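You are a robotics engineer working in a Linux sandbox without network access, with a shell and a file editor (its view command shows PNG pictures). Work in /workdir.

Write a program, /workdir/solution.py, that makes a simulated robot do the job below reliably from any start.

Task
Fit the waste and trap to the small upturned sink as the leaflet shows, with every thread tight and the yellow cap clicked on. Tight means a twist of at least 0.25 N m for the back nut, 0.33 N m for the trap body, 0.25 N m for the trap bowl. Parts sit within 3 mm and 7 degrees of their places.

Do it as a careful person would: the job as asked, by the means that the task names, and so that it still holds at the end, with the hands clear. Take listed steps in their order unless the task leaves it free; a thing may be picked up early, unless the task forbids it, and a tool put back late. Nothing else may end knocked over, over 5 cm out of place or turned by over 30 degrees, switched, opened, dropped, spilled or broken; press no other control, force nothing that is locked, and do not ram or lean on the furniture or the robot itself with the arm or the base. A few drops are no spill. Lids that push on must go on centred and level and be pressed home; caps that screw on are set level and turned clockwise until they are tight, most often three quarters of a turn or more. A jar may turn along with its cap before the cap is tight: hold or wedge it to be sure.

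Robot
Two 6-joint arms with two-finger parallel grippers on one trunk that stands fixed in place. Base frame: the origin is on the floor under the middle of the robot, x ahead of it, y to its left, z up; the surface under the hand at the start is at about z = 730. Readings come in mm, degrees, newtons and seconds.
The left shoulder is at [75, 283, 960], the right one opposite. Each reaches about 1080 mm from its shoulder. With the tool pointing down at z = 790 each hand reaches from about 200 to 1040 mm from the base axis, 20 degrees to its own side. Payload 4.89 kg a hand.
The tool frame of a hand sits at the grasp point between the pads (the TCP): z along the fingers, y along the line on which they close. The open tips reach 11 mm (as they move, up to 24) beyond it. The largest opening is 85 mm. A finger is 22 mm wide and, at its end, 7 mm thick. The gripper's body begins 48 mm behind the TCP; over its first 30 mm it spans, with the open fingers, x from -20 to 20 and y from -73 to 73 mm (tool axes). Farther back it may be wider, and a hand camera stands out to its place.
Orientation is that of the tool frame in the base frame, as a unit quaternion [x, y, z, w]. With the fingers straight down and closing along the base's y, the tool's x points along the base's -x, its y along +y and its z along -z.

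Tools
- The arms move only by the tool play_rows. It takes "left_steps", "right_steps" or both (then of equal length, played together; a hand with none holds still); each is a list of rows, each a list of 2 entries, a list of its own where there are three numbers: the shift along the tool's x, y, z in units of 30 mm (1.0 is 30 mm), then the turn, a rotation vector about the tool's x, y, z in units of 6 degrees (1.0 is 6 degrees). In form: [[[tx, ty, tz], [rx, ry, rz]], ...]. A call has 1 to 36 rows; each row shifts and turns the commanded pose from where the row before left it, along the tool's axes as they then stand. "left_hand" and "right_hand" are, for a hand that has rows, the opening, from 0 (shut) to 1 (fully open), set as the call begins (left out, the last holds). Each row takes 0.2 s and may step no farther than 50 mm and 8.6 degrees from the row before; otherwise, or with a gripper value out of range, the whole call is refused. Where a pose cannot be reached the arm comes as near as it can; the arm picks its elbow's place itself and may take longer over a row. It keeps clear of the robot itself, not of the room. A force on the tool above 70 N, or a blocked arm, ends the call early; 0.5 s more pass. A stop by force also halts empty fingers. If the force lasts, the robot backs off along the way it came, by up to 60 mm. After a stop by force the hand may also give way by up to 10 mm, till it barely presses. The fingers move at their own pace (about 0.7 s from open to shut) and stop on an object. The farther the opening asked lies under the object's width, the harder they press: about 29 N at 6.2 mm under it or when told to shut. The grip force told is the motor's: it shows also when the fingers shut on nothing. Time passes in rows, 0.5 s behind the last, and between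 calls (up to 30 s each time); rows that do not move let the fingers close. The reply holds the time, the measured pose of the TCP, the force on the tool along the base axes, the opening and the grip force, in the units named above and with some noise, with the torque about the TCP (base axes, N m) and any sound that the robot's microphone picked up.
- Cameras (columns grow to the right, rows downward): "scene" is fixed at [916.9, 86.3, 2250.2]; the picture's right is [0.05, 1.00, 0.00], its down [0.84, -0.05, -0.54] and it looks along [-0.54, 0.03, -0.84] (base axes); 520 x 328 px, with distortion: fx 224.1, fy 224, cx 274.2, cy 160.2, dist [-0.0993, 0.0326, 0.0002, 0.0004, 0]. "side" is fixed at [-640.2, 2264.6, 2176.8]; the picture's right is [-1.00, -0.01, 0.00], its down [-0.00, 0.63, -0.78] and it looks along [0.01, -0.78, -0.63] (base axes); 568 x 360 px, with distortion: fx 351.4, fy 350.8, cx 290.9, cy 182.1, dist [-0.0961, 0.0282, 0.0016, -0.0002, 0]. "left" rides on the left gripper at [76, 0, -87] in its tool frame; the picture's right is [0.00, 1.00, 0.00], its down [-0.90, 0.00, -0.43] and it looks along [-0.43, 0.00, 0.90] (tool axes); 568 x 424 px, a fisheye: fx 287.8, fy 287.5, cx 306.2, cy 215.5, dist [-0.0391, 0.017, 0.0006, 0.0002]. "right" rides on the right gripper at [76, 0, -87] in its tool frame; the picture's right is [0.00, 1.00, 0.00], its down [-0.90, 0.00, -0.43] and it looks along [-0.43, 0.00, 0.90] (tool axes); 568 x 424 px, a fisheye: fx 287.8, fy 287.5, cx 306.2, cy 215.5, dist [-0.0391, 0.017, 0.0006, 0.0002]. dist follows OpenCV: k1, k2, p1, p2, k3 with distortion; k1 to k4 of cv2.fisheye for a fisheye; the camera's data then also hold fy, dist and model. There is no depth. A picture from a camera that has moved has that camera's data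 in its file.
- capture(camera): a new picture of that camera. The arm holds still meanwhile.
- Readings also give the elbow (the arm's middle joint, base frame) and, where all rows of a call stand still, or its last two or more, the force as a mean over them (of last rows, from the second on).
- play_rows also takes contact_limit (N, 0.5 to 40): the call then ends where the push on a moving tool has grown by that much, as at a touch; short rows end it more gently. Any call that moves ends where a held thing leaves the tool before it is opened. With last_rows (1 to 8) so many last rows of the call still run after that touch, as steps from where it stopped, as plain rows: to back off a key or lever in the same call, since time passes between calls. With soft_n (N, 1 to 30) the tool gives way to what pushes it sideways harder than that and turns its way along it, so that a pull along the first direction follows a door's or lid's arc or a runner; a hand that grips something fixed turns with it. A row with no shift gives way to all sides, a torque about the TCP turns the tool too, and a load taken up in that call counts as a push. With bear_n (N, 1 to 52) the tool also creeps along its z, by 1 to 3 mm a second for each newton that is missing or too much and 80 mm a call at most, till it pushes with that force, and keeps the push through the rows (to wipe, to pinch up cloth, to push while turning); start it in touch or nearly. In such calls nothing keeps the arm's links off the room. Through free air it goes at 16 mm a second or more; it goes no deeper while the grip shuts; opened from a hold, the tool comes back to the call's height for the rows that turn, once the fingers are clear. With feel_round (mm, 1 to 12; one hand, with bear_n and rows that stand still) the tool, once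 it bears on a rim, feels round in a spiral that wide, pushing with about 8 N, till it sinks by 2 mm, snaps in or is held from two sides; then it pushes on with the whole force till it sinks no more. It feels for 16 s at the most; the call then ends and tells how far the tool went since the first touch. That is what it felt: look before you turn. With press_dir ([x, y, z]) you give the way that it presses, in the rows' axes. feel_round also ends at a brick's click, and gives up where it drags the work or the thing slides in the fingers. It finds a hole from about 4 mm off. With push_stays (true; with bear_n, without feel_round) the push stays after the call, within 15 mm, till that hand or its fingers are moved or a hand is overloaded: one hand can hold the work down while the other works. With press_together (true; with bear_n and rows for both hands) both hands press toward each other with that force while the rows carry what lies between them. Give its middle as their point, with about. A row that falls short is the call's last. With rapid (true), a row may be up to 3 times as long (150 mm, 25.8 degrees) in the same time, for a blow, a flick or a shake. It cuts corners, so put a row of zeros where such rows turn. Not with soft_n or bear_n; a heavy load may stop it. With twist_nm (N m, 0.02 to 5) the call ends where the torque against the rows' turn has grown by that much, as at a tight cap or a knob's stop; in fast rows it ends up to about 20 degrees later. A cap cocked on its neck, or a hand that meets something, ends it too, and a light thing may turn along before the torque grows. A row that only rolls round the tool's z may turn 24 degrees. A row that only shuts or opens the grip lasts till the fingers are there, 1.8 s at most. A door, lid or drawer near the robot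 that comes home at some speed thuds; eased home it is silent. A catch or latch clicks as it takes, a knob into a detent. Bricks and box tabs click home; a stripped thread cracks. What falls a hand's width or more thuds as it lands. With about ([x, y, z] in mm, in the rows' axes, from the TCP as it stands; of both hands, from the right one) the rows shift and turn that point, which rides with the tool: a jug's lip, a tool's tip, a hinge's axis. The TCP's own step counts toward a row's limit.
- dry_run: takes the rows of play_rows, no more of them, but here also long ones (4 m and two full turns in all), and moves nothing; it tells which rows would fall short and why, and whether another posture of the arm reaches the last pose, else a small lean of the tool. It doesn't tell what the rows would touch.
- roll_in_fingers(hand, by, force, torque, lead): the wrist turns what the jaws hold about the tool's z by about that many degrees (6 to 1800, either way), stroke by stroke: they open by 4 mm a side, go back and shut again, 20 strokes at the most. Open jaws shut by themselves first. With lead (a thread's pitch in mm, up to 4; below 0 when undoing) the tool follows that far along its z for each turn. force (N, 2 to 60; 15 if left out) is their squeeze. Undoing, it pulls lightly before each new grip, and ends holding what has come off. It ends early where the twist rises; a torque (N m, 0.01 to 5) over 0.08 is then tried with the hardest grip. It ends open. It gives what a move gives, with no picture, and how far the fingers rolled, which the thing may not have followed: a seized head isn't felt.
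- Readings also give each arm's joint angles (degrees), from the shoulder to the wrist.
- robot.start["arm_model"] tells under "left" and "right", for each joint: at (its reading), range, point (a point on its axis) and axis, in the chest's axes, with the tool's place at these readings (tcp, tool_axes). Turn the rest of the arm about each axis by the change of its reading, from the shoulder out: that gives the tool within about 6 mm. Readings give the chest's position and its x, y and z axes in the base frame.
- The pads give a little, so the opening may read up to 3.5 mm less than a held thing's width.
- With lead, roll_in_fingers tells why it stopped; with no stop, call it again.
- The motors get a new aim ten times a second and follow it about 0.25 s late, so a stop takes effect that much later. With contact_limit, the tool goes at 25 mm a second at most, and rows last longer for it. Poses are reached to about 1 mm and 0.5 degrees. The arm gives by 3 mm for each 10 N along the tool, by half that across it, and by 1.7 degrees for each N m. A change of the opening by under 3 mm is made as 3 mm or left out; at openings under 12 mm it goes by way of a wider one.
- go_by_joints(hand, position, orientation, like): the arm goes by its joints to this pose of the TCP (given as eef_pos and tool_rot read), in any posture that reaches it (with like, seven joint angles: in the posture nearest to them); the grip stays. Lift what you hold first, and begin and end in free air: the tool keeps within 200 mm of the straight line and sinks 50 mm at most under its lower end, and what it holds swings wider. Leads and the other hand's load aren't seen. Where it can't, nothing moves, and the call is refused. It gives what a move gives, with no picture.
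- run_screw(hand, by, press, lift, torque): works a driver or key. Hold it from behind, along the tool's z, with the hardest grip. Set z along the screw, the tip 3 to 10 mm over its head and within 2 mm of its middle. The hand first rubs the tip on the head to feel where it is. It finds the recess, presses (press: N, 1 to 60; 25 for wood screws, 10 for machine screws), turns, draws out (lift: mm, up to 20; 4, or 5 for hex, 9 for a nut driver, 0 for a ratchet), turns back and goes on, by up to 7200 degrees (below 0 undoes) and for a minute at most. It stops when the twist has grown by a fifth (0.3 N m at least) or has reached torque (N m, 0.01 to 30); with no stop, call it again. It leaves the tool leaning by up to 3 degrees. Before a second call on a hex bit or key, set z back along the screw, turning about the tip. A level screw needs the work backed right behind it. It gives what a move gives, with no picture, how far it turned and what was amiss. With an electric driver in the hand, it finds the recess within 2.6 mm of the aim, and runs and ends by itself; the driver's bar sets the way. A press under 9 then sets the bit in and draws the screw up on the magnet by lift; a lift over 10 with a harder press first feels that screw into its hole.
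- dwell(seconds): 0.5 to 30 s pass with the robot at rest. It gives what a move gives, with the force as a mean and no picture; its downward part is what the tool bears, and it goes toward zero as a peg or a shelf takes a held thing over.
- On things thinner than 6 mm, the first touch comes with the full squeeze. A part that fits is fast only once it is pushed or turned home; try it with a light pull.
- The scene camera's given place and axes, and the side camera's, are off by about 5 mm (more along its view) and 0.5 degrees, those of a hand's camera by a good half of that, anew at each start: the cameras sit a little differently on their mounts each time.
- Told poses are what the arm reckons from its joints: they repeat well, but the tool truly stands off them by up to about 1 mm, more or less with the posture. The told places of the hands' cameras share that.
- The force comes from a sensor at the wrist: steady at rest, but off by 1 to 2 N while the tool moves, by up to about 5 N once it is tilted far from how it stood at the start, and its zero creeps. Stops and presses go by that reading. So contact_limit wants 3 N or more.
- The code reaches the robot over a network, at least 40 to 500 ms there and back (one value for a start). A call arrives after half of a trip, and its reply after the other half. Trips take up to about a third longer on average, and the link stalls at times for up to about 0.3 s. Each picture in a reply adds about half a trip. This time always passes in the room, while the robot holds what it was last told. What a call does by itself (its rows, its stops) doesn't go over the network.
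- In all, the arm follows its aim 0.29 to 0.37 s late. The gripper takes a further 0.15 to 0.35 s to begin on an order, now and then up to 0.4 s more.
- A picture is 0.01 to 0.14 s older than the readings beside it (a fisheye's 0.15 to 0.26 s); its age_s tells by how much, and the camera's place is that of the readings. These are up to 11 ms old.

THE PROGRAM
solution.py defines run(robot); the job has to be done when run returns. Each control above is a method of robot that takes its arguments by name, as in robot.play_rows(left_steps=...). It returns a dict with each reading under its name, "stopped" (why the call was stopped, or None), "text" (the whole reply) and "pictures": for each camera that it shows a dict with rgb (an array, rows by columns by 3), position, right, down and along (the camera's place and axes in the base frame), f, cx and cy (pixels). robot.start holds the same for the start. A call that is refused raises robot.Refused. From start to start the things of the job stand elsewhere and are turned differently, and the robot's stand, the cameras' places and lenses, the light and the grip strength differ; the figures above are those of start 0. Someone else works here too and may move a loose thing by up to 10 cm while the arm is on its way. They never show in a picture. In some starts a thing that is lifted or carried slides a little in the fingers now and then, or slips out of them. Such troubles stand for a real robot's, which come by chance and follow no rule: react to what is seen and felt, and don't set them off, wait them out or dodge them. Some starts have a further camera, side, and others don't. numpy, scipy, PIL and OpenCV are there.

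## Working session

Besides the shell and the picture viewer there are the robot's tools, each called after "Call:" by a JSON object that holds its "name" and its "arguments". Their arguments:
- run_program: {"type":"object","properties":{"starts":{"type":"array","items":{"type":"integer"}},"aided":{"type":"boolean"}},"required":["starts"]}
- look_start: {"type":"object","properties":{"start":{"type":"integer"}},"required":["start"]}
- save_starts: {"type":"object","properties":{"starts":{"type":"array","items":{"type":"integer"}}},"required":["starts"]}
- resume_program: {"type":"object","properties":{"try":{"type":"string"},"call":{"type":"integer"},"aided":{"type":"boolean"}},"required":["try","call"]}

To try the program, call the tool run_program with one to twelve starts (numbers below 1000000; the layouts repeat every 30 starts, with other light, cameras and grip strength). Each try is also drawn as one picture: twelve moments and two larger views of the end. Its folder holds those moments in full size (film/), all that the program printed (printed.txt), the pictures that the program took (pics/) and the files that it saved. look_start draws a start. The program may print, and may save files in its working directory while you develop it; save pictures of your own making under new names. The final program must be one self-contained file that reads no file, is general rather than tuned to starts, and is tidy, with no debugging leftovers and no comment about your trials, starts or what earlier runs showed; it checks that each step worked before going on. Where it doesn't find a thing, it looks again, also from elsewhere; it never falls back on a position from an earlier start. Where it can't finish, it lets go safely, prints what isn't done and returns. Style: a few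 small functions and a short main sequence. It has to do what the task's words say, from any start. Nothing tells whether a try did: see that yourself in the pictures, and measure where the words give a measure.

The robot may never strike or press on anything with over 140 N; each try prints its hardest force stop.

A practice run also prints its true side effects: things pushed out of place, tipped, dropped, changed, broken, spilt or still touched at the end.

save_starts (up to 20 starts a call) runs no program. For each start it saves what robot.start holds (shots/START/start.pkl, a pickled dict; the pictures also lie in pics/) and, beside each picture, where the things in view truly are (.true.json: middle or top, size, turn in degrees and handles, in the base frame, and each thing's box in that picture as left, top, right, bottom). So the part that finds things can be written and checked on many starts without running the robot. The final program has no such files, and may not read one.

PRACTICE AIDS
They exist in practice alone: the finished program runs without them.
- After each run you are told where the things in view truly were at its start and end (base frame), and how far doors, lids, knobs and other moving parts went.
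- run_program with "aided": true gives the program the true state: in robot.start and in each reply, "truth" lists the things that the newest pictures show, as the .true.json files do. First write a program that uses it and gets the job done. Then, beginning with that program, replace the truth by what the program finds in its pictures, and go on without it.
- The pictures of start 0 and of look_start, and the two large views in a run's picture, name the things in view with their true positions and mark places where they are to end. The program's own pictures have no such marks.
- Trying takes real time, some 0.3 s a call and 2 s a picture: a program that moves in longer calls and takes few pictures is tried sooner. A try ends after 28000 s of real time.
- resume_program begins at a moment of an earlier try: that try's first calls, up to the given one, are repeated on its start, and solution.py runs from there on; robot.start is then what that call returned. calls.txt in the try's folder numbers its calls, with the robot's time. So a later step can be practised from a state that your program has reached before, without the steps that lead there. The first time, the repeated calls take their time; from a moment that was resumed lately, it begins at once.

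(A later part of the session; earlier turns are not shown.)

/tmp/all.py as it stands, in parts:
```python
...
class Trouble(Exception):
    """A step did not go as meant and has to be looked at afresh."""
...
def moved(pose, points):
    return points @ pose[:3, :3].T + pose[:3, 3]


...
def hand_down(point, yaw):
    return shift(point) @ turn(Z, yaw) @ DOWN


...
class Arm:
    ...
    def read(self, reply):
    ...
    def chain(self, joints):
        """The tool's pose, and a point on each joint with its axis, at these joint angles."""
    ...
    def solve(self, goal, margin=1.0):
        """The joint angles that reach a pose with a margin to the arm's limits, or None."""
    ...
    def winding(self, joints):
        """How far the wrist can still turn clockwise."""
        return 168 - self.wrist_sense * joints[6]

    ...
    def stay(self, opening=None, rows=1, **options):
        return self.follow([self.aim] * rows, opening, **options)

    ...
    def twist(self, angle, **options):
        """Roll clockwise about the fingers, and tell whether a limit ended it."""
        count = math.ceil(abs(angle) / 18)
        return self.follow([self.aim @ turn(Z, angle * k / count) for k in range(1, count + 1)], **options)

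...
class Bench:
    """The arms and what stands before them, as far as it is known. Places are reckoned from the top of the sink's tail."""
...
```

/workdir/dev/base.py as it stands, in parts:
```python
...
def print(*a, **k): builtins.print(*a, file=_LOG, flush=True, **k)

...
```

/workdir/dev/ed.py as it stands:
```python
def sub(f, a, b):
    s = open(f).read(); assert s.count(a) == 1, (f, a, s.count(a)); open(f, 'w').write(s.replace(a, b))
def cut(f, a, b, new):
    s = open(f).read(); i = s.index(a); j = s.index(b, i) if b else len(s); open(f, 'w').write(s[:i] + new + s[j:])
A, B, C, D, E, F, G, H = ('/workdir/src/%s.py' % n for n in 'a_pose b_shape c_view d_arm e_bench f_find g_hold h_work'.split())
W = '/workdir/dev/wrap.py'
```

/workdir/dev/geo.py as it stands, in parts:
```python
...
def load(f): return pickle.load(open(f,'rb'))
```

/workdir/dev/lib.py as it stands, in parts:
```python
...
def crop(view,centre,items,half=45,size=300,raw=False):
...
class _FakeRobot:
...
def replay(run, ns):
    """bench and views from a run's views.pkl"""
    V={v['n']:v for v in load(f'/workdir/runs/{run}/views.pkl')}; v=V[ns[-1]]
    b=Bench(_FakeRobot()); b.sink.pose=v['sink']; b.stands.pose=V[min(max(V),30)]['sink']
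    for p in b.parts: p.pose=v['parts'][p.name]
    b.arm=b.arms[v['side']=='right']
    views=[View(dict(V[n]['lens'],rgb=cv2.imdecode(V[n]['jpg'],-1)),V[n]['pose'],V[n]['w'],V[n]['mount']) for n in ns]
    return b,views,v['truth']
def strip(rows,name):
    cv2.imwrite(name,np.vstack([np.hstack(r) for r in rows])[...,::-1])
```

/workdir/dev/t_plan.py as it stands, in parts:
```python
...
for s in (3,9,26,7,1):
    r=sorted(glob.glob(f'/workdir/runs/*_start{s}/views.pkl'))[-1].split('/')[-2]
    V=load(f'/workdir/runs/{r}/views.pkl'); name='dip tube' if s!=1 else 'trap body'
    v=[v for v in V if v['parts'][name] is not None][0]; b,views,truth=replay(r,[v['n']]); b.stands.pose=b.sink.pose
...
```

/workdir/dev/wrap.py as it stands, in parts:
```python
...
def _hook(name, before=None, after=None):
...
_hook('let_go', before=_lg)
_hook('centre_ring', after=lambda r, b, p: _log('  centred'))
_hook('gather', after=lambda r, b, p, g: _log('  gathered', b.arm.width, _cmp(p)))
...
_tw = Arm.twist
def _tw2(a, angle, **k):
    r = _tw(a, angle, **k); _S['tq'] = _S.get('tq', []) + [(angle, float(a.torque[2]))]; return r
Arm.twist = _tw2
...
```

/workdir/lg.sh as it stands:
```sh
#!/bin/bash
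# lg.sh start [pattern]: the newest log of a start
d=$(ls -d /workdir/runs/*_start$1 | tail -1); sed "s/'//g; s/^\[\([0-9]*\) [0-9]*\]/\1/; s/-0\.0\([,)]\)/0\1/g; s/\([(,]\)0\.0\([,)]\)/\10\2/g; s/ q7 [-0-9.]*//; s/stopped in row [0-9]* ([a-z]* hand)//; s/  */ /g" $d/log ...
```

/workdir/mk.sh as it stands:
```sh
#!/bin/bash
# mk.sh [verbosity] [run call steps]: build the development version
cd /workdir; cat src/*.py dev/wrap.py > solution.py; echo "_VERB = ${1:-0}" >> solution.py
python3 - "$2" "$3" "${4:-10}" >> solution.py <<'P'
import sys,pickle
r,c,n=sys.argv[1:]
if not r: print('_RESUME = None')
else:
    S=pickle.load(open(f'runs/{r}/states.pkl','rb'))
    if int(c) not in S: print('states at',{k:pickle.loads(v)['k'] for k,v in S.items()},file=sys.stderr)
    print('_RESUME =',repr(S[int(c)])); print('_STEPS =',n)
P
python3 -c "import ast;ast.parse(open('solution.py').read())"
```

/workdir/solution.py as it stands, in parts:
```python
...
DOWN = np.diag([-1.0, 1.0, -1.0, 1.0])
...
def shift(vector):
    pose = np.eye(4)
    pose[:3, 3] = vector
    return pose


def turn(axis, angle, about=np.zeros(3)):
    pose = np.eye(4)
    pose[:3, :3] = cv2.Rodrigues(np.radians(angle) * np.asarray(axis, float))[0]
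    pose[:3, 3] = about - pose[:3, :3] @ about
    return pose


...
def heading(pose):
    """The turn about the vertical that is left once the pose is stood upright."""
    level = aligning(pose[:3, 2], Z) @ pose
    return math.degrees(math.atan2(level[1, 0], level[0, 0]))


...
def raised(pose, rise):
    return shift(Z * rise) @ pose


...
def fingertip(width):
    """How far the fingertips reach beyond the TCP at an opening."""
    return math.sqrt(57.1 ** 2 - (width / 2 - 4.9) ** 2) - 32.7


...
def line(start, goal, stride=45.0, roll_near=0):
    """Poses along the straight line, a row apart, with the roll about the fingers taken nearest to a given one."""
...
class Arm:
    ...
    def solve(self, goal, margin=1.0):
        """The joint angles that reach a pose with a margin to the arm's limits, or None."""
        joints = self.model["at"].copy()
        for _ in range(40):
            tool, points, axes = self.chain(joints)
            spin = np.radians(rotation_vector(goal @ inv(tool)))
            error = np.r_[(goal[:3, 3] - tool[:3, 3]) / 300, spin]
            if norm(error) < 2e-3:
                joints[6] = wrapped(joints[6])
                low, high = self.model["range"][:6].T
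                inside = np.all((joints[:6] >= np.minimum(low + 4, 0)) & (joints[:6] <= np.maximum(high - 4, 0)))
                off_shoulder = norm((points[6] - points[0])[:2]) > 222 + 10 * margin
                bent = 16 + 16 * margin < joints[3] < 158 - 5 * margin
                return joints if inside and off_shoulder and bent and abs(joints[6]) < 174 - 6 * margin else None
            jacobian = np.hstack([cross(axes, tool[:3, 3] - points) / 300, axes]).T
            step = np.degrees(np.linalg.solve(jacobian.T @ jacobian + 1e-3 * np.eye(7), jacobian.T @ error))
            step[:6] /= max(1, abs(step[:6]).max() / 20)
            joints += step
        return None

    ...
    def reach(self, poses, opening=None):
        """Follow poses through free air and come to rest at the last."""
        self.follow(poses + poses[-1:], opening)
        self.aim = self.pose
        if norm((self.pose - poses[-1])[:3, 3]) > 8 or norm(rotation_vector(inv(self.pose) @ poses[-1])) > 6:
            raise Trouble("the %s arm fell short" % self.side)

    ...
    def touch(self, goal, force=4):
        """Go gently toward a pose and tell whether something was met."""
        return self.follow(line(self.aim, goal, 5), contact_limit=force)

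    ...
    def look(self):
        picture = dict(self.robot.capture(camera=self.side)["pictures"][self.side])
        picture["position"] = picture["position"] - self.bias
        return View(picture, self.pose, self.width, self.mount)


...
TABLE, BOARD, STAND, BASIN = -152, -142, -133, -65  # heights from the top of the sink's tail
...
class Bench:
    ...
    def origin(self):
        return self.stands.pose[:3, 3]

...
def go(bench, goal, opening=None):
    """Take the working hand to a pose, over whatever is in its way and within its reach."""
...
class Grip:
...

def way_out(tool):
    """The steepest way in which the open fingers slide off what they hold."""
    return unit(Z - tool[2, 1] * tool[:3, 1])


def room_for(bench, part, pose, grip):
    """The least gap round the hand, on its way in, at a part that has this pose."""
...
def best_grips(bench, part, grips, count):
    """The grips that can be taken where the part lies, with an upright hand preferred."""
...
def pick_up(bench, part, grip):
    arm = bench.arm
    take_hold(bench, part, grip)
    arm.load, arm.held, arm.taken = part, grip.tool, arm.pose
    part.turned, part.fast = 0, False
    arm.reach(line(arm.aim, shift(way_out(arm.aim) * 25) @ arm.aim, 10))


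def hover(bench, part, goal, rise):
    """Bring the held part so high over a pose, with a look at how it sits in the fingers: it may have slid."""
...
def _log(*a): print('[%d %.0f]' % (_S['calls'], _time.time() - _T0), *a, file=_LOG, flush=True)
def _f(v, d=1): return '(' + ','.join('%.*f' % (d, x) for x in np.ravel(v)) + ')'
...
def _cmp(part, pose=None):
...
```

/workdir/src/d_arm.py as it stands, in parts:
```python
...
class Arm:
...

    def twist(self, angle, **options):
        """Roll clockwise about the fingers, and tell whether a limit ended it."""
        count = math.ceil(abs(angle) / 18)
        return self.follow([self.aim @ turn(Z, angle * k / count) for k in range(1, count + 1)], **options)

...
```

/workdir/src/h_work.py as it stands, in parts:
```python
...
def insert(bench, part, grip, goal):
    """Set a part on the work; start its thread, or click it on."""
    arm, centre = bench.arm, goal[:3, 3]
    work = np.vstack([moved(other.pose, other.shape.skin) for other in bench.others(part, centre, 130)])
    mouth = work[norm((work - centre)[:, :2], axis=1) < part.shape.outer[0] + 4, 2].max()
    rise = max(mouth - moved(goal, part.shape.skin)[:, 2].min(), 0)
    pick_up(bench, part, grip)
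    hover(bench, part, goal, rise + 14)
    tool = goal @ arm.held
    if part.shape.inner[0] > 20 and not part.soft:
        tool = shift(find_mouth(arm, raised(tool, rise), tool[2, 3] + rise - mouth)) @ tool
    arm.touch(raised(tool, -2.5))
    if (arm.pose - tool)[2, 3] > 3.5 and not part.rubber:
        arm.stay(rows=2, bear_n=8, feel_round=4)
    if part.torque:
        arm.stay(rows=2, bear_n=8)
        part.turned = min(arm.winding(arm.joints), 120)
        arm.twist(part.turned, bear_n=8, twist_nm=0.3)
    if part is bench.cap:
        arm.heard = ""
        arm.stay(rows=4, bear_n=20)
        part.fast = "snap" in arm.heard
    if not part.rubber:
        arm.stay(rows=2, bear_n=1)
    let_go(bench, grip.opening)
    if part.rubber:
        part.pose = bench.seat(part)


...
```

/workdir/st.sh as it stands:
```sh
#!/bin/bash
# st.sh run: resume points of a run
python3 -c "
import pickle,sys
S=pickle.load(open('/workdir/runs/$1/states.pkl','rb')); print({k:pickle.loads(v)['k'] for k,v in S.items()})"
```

```bash
cd /workdir/dev && python3 - <<'E'
from ed import *
sub(D,'''    def twist(self, angle, **options):''','''    def twist(self, angle, stride=18, **options):''')
sub(D,"count = math.ceil(abs(angle) / 18)","count = math.ceil(abs(angle) / stride)")
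sub(H,'''        arm.stay(rows=2, bear_n=8)
        part.turned = min(arm.winding(arm.joints), 120)
        arm.twist(part.turned, bear_n=8, twist_nm=0.3)
''','''        arm.stay(rows=2, bear_n=8)
        part.turned = 45
        arm.twist(part.turned, 2.5, bear_n=8, twist_nm=0.3)
''')
sub(W,'''def _tw2(a, angle, **k):
    r = _tw(a, angle, **k)''','''def _tw2(a, angle, *s, **k):
    r = _tw(a, angle, *s, **k)''')
E
cd ..; ./mk.sh 0 044_start15 278 1
```

```text
(no output)
```

Call:
{"name": "resume_program", "arguments": {"try": "runs/044_start15", "call": 278, "aided": true}}

```text
start 15: the program ran to its end; ended at 841 s after 105 calls; force stops 0; side effects: none; picture: runs/046_start15/film.png
truly, at the start (base frame, mm): rubber washer middle [470.0, 220.0, 751.0], turned -90.0 degrees; overflow collar middle [581.0, 220.0, 751.0], turned 0.0 degrees; rubber washer middle [470.0, 305.0, 751.0], turned -90.0 degrees; tail seal middle [676.0, 223.0, 745.0], turned 93.0 degrees; dip tube middle [473.0, -347.0, 744.0], turned -2.0 degrees; trap seal middle [670.0, -150.0, 751.0], turned -90.0 degrees; back nut middle [571.0, 400.0, 737.0], turned 32.0 degrees; trap body middle [470.0, -190.0, 773.0], turned -90.0 degrees; trap bowl middle [594.0, -312.0, 759.0], turned -176.0 degrees; blanking cap middle [762.0, -196.0, 739.0], turned -91.0 degrees; small upturned sink middle [570.0, 35.0, 811.0], turned -90.0 degrees; wooden parts board middle [570.0, 35.0, 742.0], turned -90.0 degrees
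truly, at the end (base frame, mm): rubber washer middle [571.0, 31.0, 820.0], turned -111.0 degrees; overflow collar middle [569.0, 16.0, 834.0], turned -95.0 degrees; rubber washer middle [570.0, 31.0, 847.0], turned -8.0 degrees; tail seal middle [571.0, 31.0, 880.0], turned 87.0 degrees; dip tube middle [473.0, -347.0, 744.0], turned -2.0 degrees; trap seal middle [670.0, -150.0, 751.0], turned -90.0 degrees; back nut middle [570.0, 32.0, 857.0], turned 106.0 degrees; trap body middle [571.0, 35.0, 903.0], turned -108.0 degrees; trap bowl middle [595.0, -313.0, 759.0], turned -176.0 degrees; blanking cap middle [762.0, -196.0, 739.0], turned -91.0 degrees
Not fitted: trap body, dip tube, trap seal, trap bowl, yellow cap (the trap body would not go home).
```

```bash
cd /workdir; ./lg.sh 15 'in hand|feel|letting|screwed|mis'; ./mk.sh 0 044_start16 287 1
```

```text
295 in hand v5 w 54.8 slid (0.2,0,-0.8) (0,-1.0,0.9) (1.5,0.1,52.7) t1 y-79 err(-0.2,0.5,0.5) tt0 ty-78
303 letting go (1.3,0.8,28.5) t0 y-124 err(0.7,0.8,0.3) tt0 ty-123 w 54.8
311 examine trap body v8 0.59 (1.7,0.6,28.5) t1 y-123 err(1.1,0.6,0.3) tt0 ty-123 mis(0,7.5,0.7,-32.0)
376 screwed True total 1111 [0.09, 0.01, 0.33, 0.38, 0.37, 0.47, 0.53] Tz 0.57 (0.6,-2.0,17.4) t0 y-109 err(1.3,1.3,-3.7) tt0 ty-108
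382 examine trap body v11 0.57 (0.5,-2.3,21.0) t0 y-108 err(1.2,1.0,-0.2) tt0 ty-108 mis(0,0.0,0,-15.6)
```

Call:
{"name": "resume_program", "arguments": {"try": "runs/044_start16", "call": 287, "aided": true}}

```text
start 16: the program ran to its end; ended at 867 s after 101 calls; force stops 0; side effects: none; picture: runs/047_start16/film.png
truly, at the start (base frame, mm): rubber washer middle [520.0, 220.0, 751.0], turned -90.0 degrees; overflow collar middle [631.0, 220.0, 751.0], turned 0.0 degrees; rubber washer middle [520.0, 305.0, 751.0], turned -90.0 degrees; tail seal middle [763.0, 205.0, 745.0], turned -147.0 degrees; dip tube middle [586.0, -322.0, 765.0], turned -79.0 degrees; trap seal middle [720.0, -150.0, 751.0], turned -90.0 degrees; back nut middle [562.0, 399.0, 737.0], turned -103.0 degrees; trap body middle [471.0, -152.0, 766.0], turned -17.0 degrees; trap bowl middle [625.0, -150.0, 764.0], turned -90.0 degrees; blanking cap middle [675.0, -321.0, 739.0], turned -170.0 degrees; small upturned sink middle [620.0, 35.0, 811.0], turned -90.0 degrees; wooden parts board middle [620.0, 35.0, 742.0], turned -90.0 degrees
truly, at the end (base frame, mm): rubber washer middle [618.0, 34.0, 820.0], turned -92.0 degrees; overflow collar middle [619.0, 19.0, 834.0], turned -91.0 degrees; rubber washer middle [619.0, 34.0, 847.0], turned -79.0 degrees; tail seal middle [619.0, 34.0, 880.0], turned -154.0 degrees; dip tube middle [586.0, -322.0, 765.0], turned -79.0 degrees; trap seal middle [720.0, -150.0, 751.0], turned -90.0 degrees; back nut middle [619.0, 34.0, 857.0], turned -39.0 degrees; trap body middle [619.0, 38.0, 903.0], turned -91.0 degrees; trap bowl middle [625.0, -150.0, 764.0], turned -90.0 degrees; blanking cap middle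 [675.0, -321.0, 739.0], turned -170.0 degrees
```

```bash
cd /workdir; ./lg.sh 16 'in hand|feel|letting|screwed|mis'
```

```text
303 in hand v5 w 54.8 slid (0.6,0,-0.9) (0,-0.4,-1.0) (1.2,-0.5,53.0) t0 y-78 err(0.8,0.1,0.4) tt1 ty-79
311 letting go (1.4,-0.5,28.3) t0 y-123 err(2.1,0.7,0.7) tt0 ty-124 w 54.8
319 examine trap body v8 0.60 (-0.3,-0.8,28.2) t1 y-124 err(0.4,0.3,0.5) tt0 ty-124 mis(0,7.2,0.7,-31.5)
381 screwed True total 1096 [0.07, 0.15, 0.2, 0.31, 0.33, 0.45, 0.52] Tz 0.52 (-0.1,-0.6,15.5) t1 y-94 err(1.3,-1.1,-6.1) tt0 ty-91
387 examine trap body v11 0.57 (-0.8,0.2,21.0) t0 y-92 err(0.5,-0.2,-0.6) tt0 ty-91 mis(0,0.0,0,1.2)
```

```bash
cd /workdir; for d in runs/040_start{13,2,27,7,9} runs/034_start{0,11,20}; do echo $d $(grep -E 'examine trap body.*mis' $d/log.txt | head -1 | grep -o 'ty.*'); done; diff <(sed -n '/^def insert/,/^def bring/p' runs/040_start2/solution.py) <(sed -n '/^def insert/,/^def bring/p' src/h_work.py) | grep '^<'; for s in 1 7 15 16 2 3 9 14 26 27 24; do echo $s $(grep screwed runs/044_start$s/log.txt | grep -o 'total [0-9]*'); done
```

```text
runs/040_start13 ty162 mis(0.0,6.6,1.3,-105.3)
runs/040_start2 ty-142 mis(0.0,7.3,0.8,-51.8)
runs/040_start27 ty-135 mis(0.0,7.3,0.8,-45.9)
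runs/040_start7 ty-132 mis(0.0,7.8,0.8,-44.5)
runs/040_start9 ty-141 mis(0.0,7.2,1.0,-50.7)
runs/034_start0 ty-146 mis(0.0,7.0,1.0,-53.2)
runs/034_start11 ty163 mis(0.0,7.4,1.4,-107.0)
runs/034_start20 ty-139 mis(0.0,7.8,1.3,-43.6)
<     pick_up(bench, part, grip)
<     rise = max(mouth - moved(goal, part.shape.skin)[:, 2].min(), 0) + 14
<     short = lower(bench, part, goal, rise)
<     held = inv(arm.pose) @ part.pose
<     for means in ({}, {"feel_round": 4}):
<         if (arm.pose @ held - goal)[2, 3] > 3.5 and not part.soft:
<             arm.stay(rows=2, bear_n=8, **means)
<         part.turned = min(arm.winding(arm.joints), 120)
<         arm.twist(part.turned, bear_n=8, twist_nm=0.3)
<     if part.torque or not part.press or short > 3.5:
<     part.pose = bench.seat(part) if part.soft else arm.pose @ held
1 total 1100 total 1112
7 total 1096 total 1112
15 total 1100 total 1112
16 total 1094 total 1110
2 total 1101 total 1096 total 1102
3 total 1090 total 1096 total 1095
9 total 1107 total 1096 total 1116
14 total 1096 total 1097
26 total 1098 total 1096
27 total 1093 total 1094 total 1103
24 total 1094
```

```bash
cd /workdir; ./mk.sh 0 044_start15 278 1; cat >> solution.py <<'E'
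def _pull(arm):
    arm.stay(rows=2, bear_n=1); base=arm.aim; f0=arm.force[2]
    arm.reach([raised(base,2.5)]); f=arm.force[2]; arm.reach([base]); return f-f0
def insert(bench, part, grip, goal):
    arm, centre = bench.arm, goal[:3, 3]
    pick_up(bench, part, grip); hover(bench, part, goal, 22); tool = goal @ arm.held
    for trial,(off,pre,force,stride) in enumerate([((0,0),1,8,2.5),((0,0),0,8,2.5),((0,0),1,8,18),((0,0),0,8,18),((0,0),1,4,5),((0,0),1,14,5),((1,0),1,8,5),((-1,0),1,8,5),((0,1),1,8,5),((0,-1),1,8,5)]):
        t=shift([*off,0])@tool
        arm.reach(line(arm.aim,raised(t,10))); arm.touch(raised(t,-2.5),6)
        if pre: arm.stay(rows=2,bear_n=force)
        s='%s pre%d F%d st%d z%.1f %s:'%(off,pre,force,stride,(arm.pose-t)[2,3],_f(arm.force))
        tot=0
        for a in (22,15,15):
            arm.twist(a,stride,bear_n=force); tot+=a; s+=' | %d z%.1f F%s'%(tot,(arm.pose-t)[2,3],_f(arm.force,0)); p=_pull(arm); s+=' pull %.1f'%p
            if p<-4: break
        arm.twist(-tot-10,10,bear_n=2); s+=' || back pull %.1f'%_pull(arm)
        _log(s)
    raise SystemError
E
```

```text
(no output)
```

Call:
{"name": "resume_program", "arguments": {"try": "runs/044_start15", "call": 278, "aided": true}}

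```text
start 15: the program ran to its end; ended at 820 s after 129 calls; force stops 0; side effects: waste trap is still touched; picture: runs/048_start15/film.png
truly, at the start (base frame, mm): rubber washer middle [470.0, 220.0, 751.0], turned -90.0 degrees; overflow collar middle [581.0, 220.0, 751.0], turned 0.0 degrees; rubber washer middle [470.0, 305.0, 751.0], turned -90.0 degrees; tail seal middle [676.0, 223.0, 745.0], turned 93.0 degrees; dip tube middle [473.0, -347.0, 744.0], turned -2.0 degrees; trap seal middle [670.0, -150.0, 751.0], turned -90.0 degrees; back nut middle [571.0, 400.0, 737.0], turned 32.0 degrees; trap body middle [470.0, -190.0, 773.0], turned -90.0 degrees; trap bowl middle [594.0, -312.0, 759.0], turned -176.0 degrees; blanking cap middle [762.0, -196.0, 739.0], turned -91.0 degrees; small upturned sink middle [570.0, 35.0, 811.0], turned -90.0 degrees; wooden parts board middle [570.0, 35.0, 742.0], turned -90.0 degrees
truly, at the end (base frame, mm): rubber washer middle [572.0, 34.0, 820.0], turned -98.0 degrees; overflow collar middle [574.0, 19.0, 834.0], turned -82.0 degrees; rubber washer middle [572.0, 34.0, 847.0], turned 5.0 degrees; tail seal middle [571.0, 34.0, 880.0], turned 96.0 degrees; dip tube middle [473.0, -347.0, 744.0], turned -2.0 degrees; trap seal middle [670.0, -150.0, 751.0], turned -90.0 degrees; back nut middle [572.0, 34.0, 857.0], turned 119.0 degrees; trap body middle [571.0, 37.0, 910.0], turned -81.0 degrees; trap bowl middle [595.0, -313.0, 759.0], turned -176.0 degrees; blanking cap middle [762.0, -196.0, 739.0], turned -91.0 degrees; small upturned sink middle [572.0, 34.0, 811.0], turned -80.0 degrees; wooden parts board middle [570.0, 35.0, 742.0], turned -90.0 degrees; waste leaflet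 middle [889.0, 79.0, 863.0], turned -84.0 degrees
```

```bash
cd /workdir; ./lg.sh 15 'pre|TROUBLE' 230
```

```text
306 (0, 0) pre1 F8 st2 z-0.3 (-3.2,-1.8,12.1): | 22 z-0.5 F(-3,-2,8) pull -5.7 || back pull -0.9
316 (0, 0) pre0 F8 st2 z-0.2 (-0.3,0.1,1.0): | 22 z-0.4 F(-1,-1,6) pull -8.6 || back pull -1.7
327 (0, 0) pre1 F8 st18 z-0.1 (-1.2,-0.2,7.6): | 22 z-0.3 F(-0,-1,5) pull -8.4 || back pull -1.9
337 (0, 0) pre0 F8 st18 z-0.2 (0,-0.3,1.4): | 22 z-0.4 F(-1,-1,8) pull -6.4 || back pull -1.3
348 (0, 0) pre1 F4 st5 z-0.2 (-0.6,-0.1,4.3): | 22 z-0.4 F(1,1,1) pull -8.3 || back pull -1.2
359 (0, 0) pre1 F14 st5 z-0.4 (-2.1,-1.5,12.0): | 22 z-0.6 F(-3,-2,14) pull -8.8 || back pull -1.6
370 (1, 0) pre1 F8 st5 z-0.3 (-4.8,-1.1,6.1): | 22 z-0.4 F(-4,-2,7) pull -6.7 || back pull -1.0
381 (-1, 0) pre1 F8 st5 z-0.5 (-1.1,-0.4,3.4): | 22 z-0.5 F(-1,-1,8) pull -8.8 || back pull -1.4
392 (0, 1) pre1 F8 st5 z1.5 (-1.0,0,1.6): | 22 z-2.2 F(-1,-5,7) pull -8.3 || back pull -2.4
407 (0, -1) pre1 F8 st5 z6.9 (-0.8,-1.9,7.0): | 22 z0.1 F(0,-0,0) pull -0.5 | 37 z-2.2 F(-1,-1,5) pull -6.0 || back pull -3.8
```

```bash
cd /workdir; sed -i 's/for a in (22,15,15):/for a in (0.01,4,4,4,5,5):/; s/arm.twist(-tot-10,10,bear_n=2)/arm.twist(-tot-3,5,bear_n=1)/; s/ z%.1f F%s.%(tot,(arm.pose-t)\[2,3\],_f(arm.force,0))/'"'"'%tot/' solution.py; tail -8 solution.py | head -5
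```

```text
        s='%s pre%d F%d st%d z%.1f %s:'%(off,pre,force,stride,(arm.pose-t)[2,3],_f(arm.force))
        tot=0
        for a in (0.01,4,4,4,5,5):
            arm.twist(a,stride,bear_n=force); tot+=a; s+=' | %d'%tot; p=_pull(arm); s+=' pull %.1f'%p
            if p<-4: break
```

Call:
{"name": "resume_program", "arguments": {"try": "runs/044_start15", "call": 278, "aided": true}}

```text
start 15: the program ran to its end; ended at 1012 s after 301 calls; force stops 0; side effects: waste trap is still touched; picture: runs/049_start15/film.png
truly, at the start (base frame, mm): rubber washer middle [470.0, 220.0, 751.0], turned -90.0 degrees; overflow collar middle [581.0, 220.0, 751.0], turned 0.0 degrees; rubber washer middle [470.0, 305.0, 751.0], turned -90.0 degrees; tail seal middle [676.0, 223.0, 745.0], turned 93.0 degrees; dip tube middle [473.0, -347.0, 744.0], turned -2.0 degrees; trap seal middle [670.0, -150.0, 751.0], turned -90.0 degrees; back nut middle [571.0, 400.0, 737.0], turned 32.0 degrees; trap body middle [470.0, -190.0, 773.0], turned -90.0 degrees; trap bowl middle [594.0, -312.0, 759.0], turned -176.0 degrees; blanking cap middle [762.0, -196.0, 739.0], turned -91.0 degrees; small upturned sink middle [570.0, 35.0, 811.0], turned -90.0 degrees; wooden parts board middle [570.0, 35.0, 742.0], turned -90.0 degrees
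truly, at the end (base frame, mm): rubber washer middle [572.0, 36.0, 820.0], turned -81.0 degrees; overflow collar middle [578.0, 23.0, 834.0], turned -65.0 degrees; rubber washer middle [571.0, 36.0, 847.0], turned 22.0 degrees; tail seal middle [571.0, 37.0, 880.0], turned 105.0 degrees; dip tube middle [473.0, -347.0, 744.0], turned -2.0 degrees; trap seal middle [670.0, -150.0, 751.0], turned -90.0 degrees; back nut middle [571.0, 36.0, 857.0], turned 136.0 degrees; trap body middle [572.0, 38.0, 920.0], turned -97.0 degrees; trap bowl middle [595.0, -313.0, 759.0], turned -176.0 degrees; blanking cap middle [762.0, -196.0, 739.0], turned -91.0 degrees; small upturned sink middle [571.0, 36.0, 811.0], turned -63.0 degrees; wooden parts board middle [570.0, 35.0, 742.0], turned -90.0 degrees; waste leaflet middle [889.0, 79.0, 863.0], turned -84.0 degrees
```

```bash
cd /workdir; ./lg.sh 15 'pre|TROUBLE' 230
```

```text
314 (0, 0) pre1 F8 st2 z4.0 (-1.7,1.0,3.3): | 0 pull -1.3 | 4 pull -2.3 | 8 pull -6.4 || back pull -2.5
344 (0, 0) pre0 F8 st2 z-0.4 (-1.4,0.8,1.7): | 0 pull 1.0 | 4 pull -0.4 | 8 pull -1.5 | 12 pull -1.8 | 17 pull 0.7 | 22 pull -1.7 || back pull -0.1
371 (0, 0) pre1 F8 st18 z-0.3 (-1.2,-0.7,7.7): | 0 pull 0.7 | 4 pull -0.8 | 8 pull -0.7 | 12 pull -1.3 | 17 pull -8.6 || back pull -0.6
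401 (0, 0) pre0 F8 st18 z-0.8 (0.1,0,4.5): | 0 pull 0.4 | 4 pull -1.7 | 8 pull -0.6 | 12 pull -2.0 | 17 pull 0.5 | 22 pull -1.9 || back pull -0.3
432 (0, 0) pre1 F4 st5 z-1.0 (0,0.2,3.2): | 0 pull 1.5 | 4 pull -0.3 | 8 pull -0.3 | 12 pull -0.6 | 17 pull 1.0 | 22 pull -0.5 || back pull 0.5
459 (0, 0) pre1 F14 st5 z-1.2 (-1.8,-1.9,12.5): | 0 pull -0.3 | 4 pull -0.7 | 8 pull -1.4 | 12 pull -1.9 | 17 pull -9.0 || back pull 0.1
490 (1, 0) pre1 F8 st5 z2.6 (-0.7,-0.4,1.6): | 0 pull -0.4 | 4 pull -0.4 | 8 pull -0.2 | 12 pull -0.8 | 17 pull -0.6 | 22 pull -0.5 || back pull 0.1
517 (-1, 0) pre1 F8 st5 z-1.9 (-1.1,-1.1,7.7): | 0 pull 0.7 | 4 pull -0.9 | 8 pull -0.6 | 12 pull -0.7 | 17 pull -6.3 || back pull -1.0
548 (0, 1) pre1 F8 st5 z2.7 (-0.6,-0.3,0.2): | 0 pull 0.0 | 4 pull -1.3 | 8 pull -0.5 | 12 pull -0.1 | 17 pull -0.8 | 22 pull -1.2 || back pull -0.5
579 (0, -1) pre1 F8 st5 z6.9 (-1.5,-1.8,7.2): | 0 pull -0.7 | 4 pull -0.3 | 8 pull -1.2 | 12 pull -0.5 | 17 pull -0.6 | 22 pull -0.1 || back pull 0.1
```

```bash
cd /workdir/dev && python3 - <<'E'
from ed import *
sub(H,'''        arm.stay(rows=2, bear_n=8)
        part.turned = 45
        arm.twist(part.turned, 2.5, bear_n=8, twist_nm=0.3)
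''','''        start_thread(arm, part)
''')
sub(H,'''def insert(bench''','''def start_thread(arm, part):
    """Turn the held part till a light pull shows that its thread has taken.

    A thread ends three turns after it takes, so one that is late is lifted off and started again.
    """
    start = arm.aim
    for _ in range(8):
        arm.stay(rows=3, bear_n=8)
        arm.twist(20, 5, bear_n=8)
        arm.stay(rows=2, bear_n=1)
        resting, force = arm.aim, arm.force[2]
        arm.reach([raised(resting, 2.5)])
        if force - arm.force[2] > 4:
            arm.reach([resting])
            part.turned = 45
            return arm.twist(25, bear_n=8)
        arm.reach(line(arm.aim, raised(start, 5)))
        arm.touch(raised(start, -1), 6)
    raise Trouble("the thread of the %s did not take" % part.name)


def insert(bench''')
sub(W,"_hook('centre_ring'","_hook('start_thread', before=lambda a, p: _S.update(c0=_S['calls']), after=lambda r, a, p: (_log('  thread took after', _S['calls'] - _S['c0'], 'calls'), _S.update(tq=[(45, 0)])))\n_hook('centre_ring'")
E
cd ..; sed -i 's#d=$(ls -d /workdir/runs/\*_start$1 | tail -1)#d=$(ls -d /workdir/runs/${R:-*}_start$1 | tail -1)#' lg.sh; ./lg.sh 13 | sed -n '/DONE overflow/,$p' | cut -c1-130 | head -32
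```

```text
130 == DONE overflow collar
136 examine upper washer v54 0.65 (-99.7,270.1,-130.5) t0 err(0.5,0.1,0.3) tt0 
136 plan seat_goals none
136 plan table_goals open 71 room 3.4 tilt 45 yaw 29 -> (-10,240,-140) tilt 45 yaw 30 room 7.8
142 picked w 57.8 (-100.1,269.6,-105.3) t0 err(1.1,0.6,-0.5) tt2
145 in hand v56 w 57.8 slid (0.8,0,-1.2) (0,0.5,0.2) (-9.5,240.0,-125.1) t0 err(1.7,0,0.7) tt2
146 letting go (-11.0,240.1,-137.6) t0 err(1.2,0.1,0.2) tt0 w 57.8
154 examine upper washer v59 0.71 (-11.3,240.0,-139.5) t0 err(0.9,-0.1,0.3) tt0 
154 plan seat_goals open 73 room 3.3 tilt 0 yaw 0 -> (0,-0,-35) tilt 0 yaw 30 room 5.6
159 !! TROUBLE in take_hold the fingers missed the upper washer
167 examine upper washer v63 0.69 (-11.6,239.8,-139.5) t0 err(0.7,-0.2,0.3) tt0 
167 plan seat_goals open 73 room 3.3 tilt 0 yaw -15 -> (0,-0,-35) tilt 0 yaw 30 room 5.6
172 !! TROUBLE in take_hold the fingers missed the upper washer
180 examine upper washer v67 0.68 (-11.6,239.1,-139.5) t0 err(0.6,0.1,0.3) tt0 
180 plan seat_goals open 73 room 3.3 tilt 0 yaw 15 -> (0,-0,-35) tilt 0 yaw 30 room 5.6
185 !! TROUBLE in take_hold the fingers missed the upper washer
193 examine upper washer v71 0.70 (-11.7,239.2,-139.5) t0 err(0.5,0.2,0.3) tt0 
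193 plan seat_goals open 73 room 3.3 tilt 0 yaw 30 -> (0,-0,-35) tilt 0 yaw 30 room 5.6
198 !! TROUBLE in take_hold the fingers missed the upper washer
206 examine upper washer v75 0.70 (-11.9,239.0,-139.5) t0 err(0.3,0,0.3) tt0 
206 plan seat_goals open 73 room 3.3 tilt 0 yaw -30 -> (0,-0,-35) tilt 0 yaw 30 room 5.6
211 {} 1 (-12.5,238.4,-121.6) F (0,0.1,-0.1) Tz 0.01 w 54.7 : the held t 
211 !! TROUBLE in take_hold the fingers missed the upper washer
219 examine upper washer v79 0.69 (-12.1,238.5,-139.5) t0 err(0.1,-0.5,0.3) tt0 
219 plan seat_goals open 73 room 3.3 tilt 0 yaw -45 -> (0,-0,-35) tilt 0 yaw 30 room 5.6
225 picked w 54.0 (-12.3,239.2,-114.6) t0 err(-0.1,0.1,1.1) tt0
228 in hand v81 w 53.6 slid (-0.6,0,-0.3) (0,0.3,0) (0,-0.4,16.3) t0 err(-0.8,-0.4,78.1) tt0
232 mouth (0,0.0)
233 letting go (-0.2,-0.5,-35.7) t0 err(-1.0,-0.5,26.1) tt0 w 53.6
241 work moved (-0.3,0.2) err (0.2,-0.1) sinkyaw -90 collar -86.9 true -87
241 examine upper washer v84 0.29 NONE 
247 survey upper washer v85 0.76 (11.7,156.5,-137.4) t2 err(-0.1,0.4,2.4) tt180
```

```bash
cd /workdir; for s in 1 2 3 7 13 14; do R=044 ./lg.sh $s | sed -n '1,/DONE upper/p' | grep -E 'picked|in hand|letting' | grep -v ' y[-0-9]' | cut -c1-100 | head -3; done; grep -n "washer" dev/e1[0-9].py | head -5; python3 - <<'E'
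import sys; sys.path.insert(0,'/workdir/dev')
from lib import *
from lib import _FakeRobot
b=Bench(_FakeRobot()); a=b.arms[0]
import re
src=open('/tmp/all.py').read()
for z in (765,815,900,1000):
    g=hand_down((320,255,z),0); j=a.solve(g,-3); print(z,j, a.solve(g) is not None, norm((a.chain(j)[1][6]-a.chain(j)[1][0])[:2]))
E
```

```text
75 picked w 58.0 (-99.9,184.6,-105.6) t0 err(0.2,0,-0.9) tt1
78 in hand v35 w 58.0 slid (-0.2,0,-0.9) (0,-1.0,0) (0.2,0.8,16.3) t0 err(0.3,0.1,-0.9) tt1
83 letting go (-0.1,-0.6,-57.9) t0 err(0,-0.3,-0.1) tt2 w 58.0
85 picked w 58.0 (-100.3,270.0,-103.9) t0 err(-0.3,0,1.1) tt1
88 in hand v40 w 58.0 slid (0.6,0,-0.2) (0,-0.2,0) (-0.2,0,16.4) t0 err(-0.2,0,0.4) tt1
93 letting go (0.1,0.4,-4.3) t0 err(-0.9,0.4,0.7) tt3 w 58.0
81 picked w 57.7 (-100.4,269.5,-106.2) t0 err(0.4,1.0,-1.3) tt1
84 in hand v38 w 57.7 slid (-0.1,0,-0.4) (0,-1.8,0) (-0.4,0.5,16.2) t0 err(0.5,1.0,-0.9) tt2
89 letting go (0.1,-0.4,-58.2) t0 err(1.0,1.1,-0.3) tt2 w 57.7
85 picked w 57.6 (-99.1,185.4,-106.0) t0 err(1.2,-0.9,-1.6) tt3
88 in hand v40 w 57.6 slid (0.4,0,-0.5) (0,-1.5,0) (-0.4,-0.5,16.6) t0 err(0.9,0.2,0.1) tt3
93 letting go (-0.1,-0.1,-58.2) t0 err(1.2,-0.4,-0.7) tt3 w 57.6
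85 picked w 58.1 (-100.2,185.8,-105.8) t0 err(0,-0.2,-2.1) tt5
88 in hand v40 w 58.1 slid (-0.5,0,-0.4) (0,0.6,0) (-0.5,-0.1,16.6) t0 err(0.7,-0.1,-1.6) tt5
93 letting go (0.1,0.2,-6.8) t0 err(0.3,0.2,-2.0) tt8 w 58.1
87 picked w 57.6 (-100.6,185.6,-105.9) t0 err(-0.3,0.4,-0.6) tt0
90 in hand v41 w 57.6 slid (0.1,0,-0.3) (0,-0.9,0) (0,0.6,17.3) t0 err(-0.7,0.4,-0.3) tt1
95 letting go (0,0,-58.1) t0 err(-0.7,-0.2,-0.7) tt1 w 57.6
765 [  6.62   8.01   0.   154.45 162.47  90.01   6.61] False 307.9301727177722
815 [  6.62  -5.44   0.   151.73 146.29  90.     6.62] True 307.8420972567405
900 [  6.62 -20.7    0.   144.03 123.34  90.01   6.61] True 307.9330285417162
1000 [  6.61 -28.8    0.   132.11 103.31  90.     6.6 ] True 307.4442496159576
```

```bash
cd /workdir; for s in 2 3 9 27; do echo "-- $s"; R=044 ./lg.sh $s | sed -n '/DONE dip/,/DONE trap seal/p' | grep -E 'examine|centred|pressed|TROUB' | cut -c1-110; done; echo; R=044 ./lg.sh 14 | sed -n '/DONE dip/,$p' | grep -v 'work moved' | cut -c1-130 | head -24;  R=044 ./lg.sh 26 | sed -n '/DONE dip/,$p' | grep -v 'work moved' | cut -c1-130 | head -24
```

```text
-- 2
428 examine trap seal v108 0.54 (100.3,-185.4,-130.5) t0 err(0.3,-0.4,0.5) tt0 
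436 !! TROUBLE in take_hold the fingers missed the trap seal
444 examine trap seal v112 0.54 (100.7,-185.6,-130.5) t0 err(-0.3,-0.6,0.5) tt0 
452 !! TROUBLE in take_hold the fingers missed the trap seal
460 examine trap seal v116 0.56 (101.1,-184.9,-130.5) t0 err(0.1,0.2,0.5) tt0 
480 examine trap seal v120 0.51 (2.4,3.0,42.0) t0 err(0.4,0,0) tt0 mis(1.2,0,0.0,0)
-- 3
470 examine trap seal v118 0.58 (100.0,-185.3,-130.5) t0 err(0.8,0.2,0.4) tt0 
490 examine trap seal v122 0.50 (-0.6,-1.1,51.7) t21 err(1.2,0.4,-0.4) tt22 mis(5.1,9.7,20.9,0)
497 centred
503 examine trap seal v125 0.52 (-0.6,0.7,52.3) t22 err(1.2,0.2,0.2) tt21 mis(4.1,10.3,21.6,0)
510 centred
516 examine trap seal v128 0.53 (-0.8,2.5,51.2) t18 err(1.1,0,0.1) tt18 mis(2.6,9.2,18.0,0)
523 centred
529 examine trap seal v131 0.55 (-0.8,4.8,42.0) t0 err(1.1,0.3,-0.1) tt0 mis(0.7,0,0.0,0)
-- 9
507 examine trap seal v126 0.55 (100.4,-185.1,-130.5) t0 err(0.5,-0.1,0.6) tt0 
527 examine trap seal v130 0.54 (-0.9,-8.2,51.6) t19 err(0.2,-0.2,0.7) tt19 mis(3.3,9.6,19.1,0)
534 centred
540 examine trap seal v133 0.55 (-1.8,-4.5,42.0) t0 err(0.3,-0.5,0.1) tt0 mis(0.9,0,0.0,0)
-- 27
514 examine trap seal v129 0.57 (100.1,-185.2,-130.5) t0 err(0.7,0.8,0.9) tt0 
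534 examine trap seal v133 0.56 (-2.3,-2.2,51.0) t18 err(0.3,0.8,1.4) tt17 mis(2.6,9.0,18.0,0)
541 centred
547 examine trap seal v136 0.51 (-2.4,0.2,42.0) t0 err(0.2,1.3,0.4) tt0 mis(0.4,0,0,0.0)

393 == DONE dip tube
399 examine trap seal v100 0.49 (100.0,-184.9,-130.5) t0 err(-0.7,-0.2,-0.1) tt0 
399 plan seat_goals open 73 room 3.0 tilt 0 yaw 15 -> (-1,2,80) tilt 0 yaw 0 room 8.6
405 {} 1 (100.0,-184.1,-107.0) F (0.1,0.2,-0.6) Tz -0.02 w 55.6 : the held 
406 gathered 23.6 (100.6,-184.6,-126.2) t0 err(5.9,-16.8,3.1) tt19
407 !! TROUBLE in take_hold the fingers missed the trap seal
415 examine trap seal v104 0.52 (93.9,-167.8,-128.3) t17 err(-0.8,0,1.1) tt19 
415 plan seat_goals open 73 room 1.5 tilt 0 yaw -75 -> (-1,2,80) tilt 17 yaw -0 room 8.6
421 {} 1 (93.5,-168.4,-107.2) F (0.4,0.7,0) Tz -0.02 w 54.8 : the held 
422 gathered 24.0 (95.4,-168.0,-126.0) t0 err(13.7,9.8,3.4) tt19
423 !! TROUBLE in take_hold the fingers missed the trap seal
431 examine trap seal v108 0.53 (81.0,-177.3,-128.5) t19 err(-0.7,-0.5,0.9) tt19 
431 plan seat_goals open 73 room 1.7 tilt 0 yaw -15 -> (-1,2,80) tilt 19 yaw 2 room 8.9
438 gathered 24.4 (80.3,-178.6,-126.2) t0 err(1.6,-19.8,4.2) tt17
439 !! TROUBLE in take_hold the fingers missed the trap seal
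447 examine trap seal v112 0.53 (77.6,-158.1,-129.7) t16 err(-1.1,0.7,0.7) tt17 
447 plan seat_goals open 66 room 1.3 tilt 0 yaw -60 -> (-1,2,80) tilt 16 yaw -2 room 5.1
454 gathered 24.4 (77.4,-157.8,-128.7) t0 err(-21.3,0,1.7) tt17
455 !! TROUBLE in take_hold the fingers missed the trap seal
463 examine trap seal v116 0.52 (97.8,-158.1,-129.3) t17 err(-0.9,-0.3,1.0) tt17 
463 plan seat_goals open 73 room 3.7 tilt 0 yaw -90 -> (-1,2,80) tilt 17 yaw -1 room 8.5
470 {} 1 (98.1,-157.3,-104.6) F (0.1,0.2,0.4) Tz -0.02 w 22.8 : the held 
470 gathered 22.8 (98.1,-157.3,-126.2) t0 err(-16.6,2.5,2.2) tt22
471 !! TROUBLE in take_hold the fingers missed the trap seal
436 == DONE dip tube
442 examine trap seal v112 0.56 (100.0,-184.7,-130.5) t0 err(1.1,0,1.0) tt0 
442 plan seat_goals open 73 room 2.9 tilt 0 yaw -60 -> (0,1,80) tilt 0 yaw 0 room 8.6
448 {} 1 (99.5,-185.2,-107.8) F (0,0.3,-0.8) Tz -0.03 w 55.7 : the held 
449 {} 1 (99.3,-185.5,-104.0) F (0.3,0.5,0.6) Tz -0.02 w 23.7 : the held 
449 gathered 23.7 (99.3,-185.5,-125.4) t0 err(15.5,12.2,5.1) tt18
450 !! TROUBLE in take_hold the fingers missed the trap seal
458 examine trap seal v116 0.59 (84.7,-198.2,-129.0) t17 err(0.8,-0.5,1.5) tt18 
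458 plan seat_goals open 73 room 3.0 tilt 0 yaw 45 -> (0,1,80) tilt 17 yaw 1 room 8.6
464 {} 1 (84.0,-198.4,-107.1) F (-0.3,0.5,-0.6) Tz -0.02 w 55.7 : the held 
465 gathered 56.3 (84.0,-198.4,-123.9) t0 err(0.2,-0.7,3.6) tt19
467 {} 4 (83.6,-198.4,-83.1) F (-0.3,0.4,-0.4) Tz -0.02 w 24.3 : the held 
467 !! TROUBLE in pick_up : the held thing left the tool; the commanded pose is now the measured one
467 letting go (83.7,-198.4,-100.0) t0 err(2.8,-4.7,30.5) tt19 w 24.3
475 examine trap seal v120 0.58 (82.1,-193.9,-129.3) t18 err(1.2,-0.2,2.2) tt18 
475 plan seat_goals open 73 room 3.2 tilt 0 yaw 30 -> (0,1,80) tilt 18 yaw 2 room 8.6
482 gathered 54.1 (81.7,-193.3,-124.8) t0 err(-0.1,-0.6,3.7) tt21
484 {} 4 (81.5,-193.8,-82.5) F (-0.4,0.3,-0.8) Tz -0.01 w 24.3 : the held 
484 !! TROUBLE in pick_up : the held thing left the tool; the commanded pose is now the measured one
484 letting go (81.5,-193.8,-99.9) t0 err(1.7,-5.1,30.6) tt19 w 24.3
492 examine trap seal v124 0.60 (81.5,-188.5,-129.3) t18 err(1.6,0.2,1.2) tt19 
492 plan seat_goals open 73 room 2.7 tilt 0 yaw 15 -> (0,1,80) tilt 18 yaw 1 room 8.6
498 {} 1 (81.4,-188.5,-107.1) F (-0.6,0.3,-0.3) Tz -0.02 w 55.7 : the held 
499 gathered 25.6 (83.2,-190.7,-124.9) t0 err(4.4,-13.0,-2.4) tt32
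```

```bash
cd /workdir; ./st.sh 044_start14 | tr ',' '\n' | grep ': 7' | head -4 | tr '\n' ' '; cd dev; python3 - <<'E'
from ed import *
sub(D,"joints[3] < 158 - 5 * margin","joints[3] < 158.5 - 2.5 * margin")
sub(G,"def way_out",'''def wall_grips(bench, part):
    """Upright grips on the wall of a limp ring, one finger inside it; with costs."""
    for spin, under, opening in product(range(0, 360, 15), (5, 3.5, 1.3), (22, 17)):
        wall = part.pose @ turn(Z, spin) @ shift(Y * 26.2)
        for roll in (0, 180):
            tool = hand_down(wall[:3, 3] + Z * (fingertip(5) - under), heading(wall) + roll)
            yield 10 * abs(wall[2, 0]) + (5 - under), Grip(inv(part.pose) @ tool, 5.4, opening)


def way_out''')
E
cd ..; ./mk.sh 3 044_start14 409 1; cat >> solution.py <<'E'
def bring(bench, part):
    arm=bench.arm; part.shut=0
    grip=best_grips(bench,part,wall_grips(bench,part),1)[0]; tool=part.pose@grip.tool
    _log('grip',_f(tool[:3,3]-bench.origin),heading(tool@DOWN),grip.opening,room_for(bench,part,part.pose,grip))
    go(bench,raised(tool,40),grip.opening); arm.touch(tool,6); arm.look(); arm.stay(0); arm.look(); _log(_cmp(part))
    arm.reach(line(arm.aim,raised(arm.aim,60),10)); arm.look(); part.pose=arm.pose@inv(grip.tool); _log('lifted',arm.width,_cmp(part))
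    arm.stay(rows=20); arm.look(); _log('waited',arm.width,_cmp(part))
    arm.reach(line(arm.aim,shift((-60,-40,0))@arm.aim)); arm.look(); part.pose=arm.pose@inv(grip.tool); _log('moved',arm.width,_cmp(part))
    arm.touch(raised(arm.aim,bench.origin[2]+BOARD+1+fingertip(5)-arm.aim[2,3])); arm.look(); arm.stay(20); arm.reach(line(arm.aim,raised(arm.aim,40),10)); arm.look(); _log('down',_cmp(part))
    raise SystemError
E
```

```text
 393: 7  409: 7  425: 7  441: 7 
```

Call:
{"name": "resume_program", "arguments": {"try": "runs/044_start14", "call": 409, "aided": true}}

```text
start 14: the program ran to its end; ended at 1064 s after 37 calls; force stops 0; side effects: none; picture: runs/050_start14/film.png
truly, at the start (base frame, mm): rubber washer middle [470.0, 120.0, 751.0], turned -90.0 degrees; overflow collar middle [638.0, 160.0, 751.0], turned -95.0 degrees; rubber washer middle [470.0, 205.0, 751.0], turned -90.0 degrees; tail seal middle [709.0, 161.0, 745.0], turned -11.0 degrees; dip tube middle [688.0, -417.0, 765.0], turned 104.0 degrees; trap seal middle [670.0, -250.0, 751.0], turned -90.0 degrees; back nut middle [489.0, 283.0, 737.0], turned -67.0 degrees; trap body middle [470.0, -290.0, 773.0], turned -90.0 degrees; trap bowl middle [598.0, -281.0, 764.0], turned -84.0 degrees; blanking cap middle [453.0, -423.0, 739.0], turned 171.0 degrees; small upturned sink middle [570.0, -65.0, 811.0], turned -90.0 degrees; wooden parts board middle [570.0, -65.0, 742.0], turned -90.0 degrees
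truly, at the end (base frame, mm): rubber washer middle [569.0, -64.0, 820.0], turned -63.0 degrees; overflow collar middle [567.0, -79.0, 834.0], turned -97.0 degrees; rubber washer middle [569.0, -64.0, 847.0], turned -36.0 degrees; tail seal middle [569.0, -64.0, 880.0], turned -9.0 degrees; dip tube middle [569.0, -63.0, 925.0], turned 105.0 degrees; trap seal middle [609.0, -270.0, 786.0], turned -93.0 degrees; back nut middle [569.0, -64.0, 857.0], turned 142.0 degrees; trap body middle [569.0, -60.0, 903.0], turned -96.0 degrees; trap bowl middle [598.0, -279.0, 764.0], turned -85.0 degrees; blanking cap middle [453.0, -423.0, 739.0], turned 171.0 degrees; small upturned sink middle [569.0, -64.0, 811.0], turned -91.0 degrees; wooden parts board middle [570.0, -65.0, 742.0], turned -90.0 degrees; waste leaflet middle [874.0, -106.0, 863.0], turned -99.0 degrees
```

```bash
cd /workdir; ./lg.sh 14 | grep -v ' F (.*T (' | cut -c1-140 | grep -vE '^ |\{\}' | tail -14; cat > dev/last.py <<'E'
# last.py start n [half]: crops round the TCP of the last n views
from lib import *
s,n=sys.argv[1],int(sys.argv[2]); half=float(sys.argv[3]) if len(sys.argv)>3 else 60
r=sorted(glob.glob(f'/workdir/runs/*_start{s}/views.pkl'))[-1].split('/')[-2]
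N=[v['n'] for v in load(f'/workdir/runs/{r}/views.pkl')][-n:]
b,views,_=replay(r,N); ims=[crop(v,moved(v.hand,Z*15),[],half,260) for v in views]; ims+=[0*ims[0]]*(-len(ims)%4)
strip([ims[k:k+4] for k in range(0,len(ims),4)],'/workdir/last.png')
E
cd dev; OMP_NUM_THREADS=1 python3 last.py 14 7 70
```

```text
421 (93.9,-167.9,-128.3) t17 err(-1.8,0.9,1.0) tt19
422 SHORT right from q (3,35,0,101,136,90,-11) at q (3,33,0,101,134,90,-11) (668,-258,806) goal (669,-257,842) rot (-0,0,0) qgoal [ 2.663712
430 examine trap seal v8 0.53 (98.5,-166.3,-128.8) t18 err(-1.2,-0.5,0.5) tt19 
430 grip (100.3,-191.2,-101.5) 4.104442145824606 22 3.1998723741653556
432 {contact_limit: 6} 9 (100.7,-191.6,-101.6) F (0.6,0.3,0.7) Tz -0.01 w 21.6 
435 (98.5,-166.3,-128.8) t18 err(-0.2,-0.5,-3.5) tt8
437 lifted 6.8 (98.5,-166.9,-69.1) t18 err(-0.2,-1.2,-3.7) tt8
439 waited 6.8 (98.5,-166.9,-69.1) t18 err(-0.2,-1.2,-3.7) tt8
441 moved 6.8 (38.5,-206.6,-70.1) t18 err(-0.2,-0.8,-3.7) tt8
442 {contact_limit: 4} 15 (40.9,-231.2,-70.3) F (0.3,0.3,1.2) Tz -0.03 w 6.8 : the force 
446 down (38.5,-206.6,-70.1) t18 err(-1.2,-1.8,25.3) tt34
446 Traceback (most recent call last):
SystemError
446 END robot time 1063.4
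```

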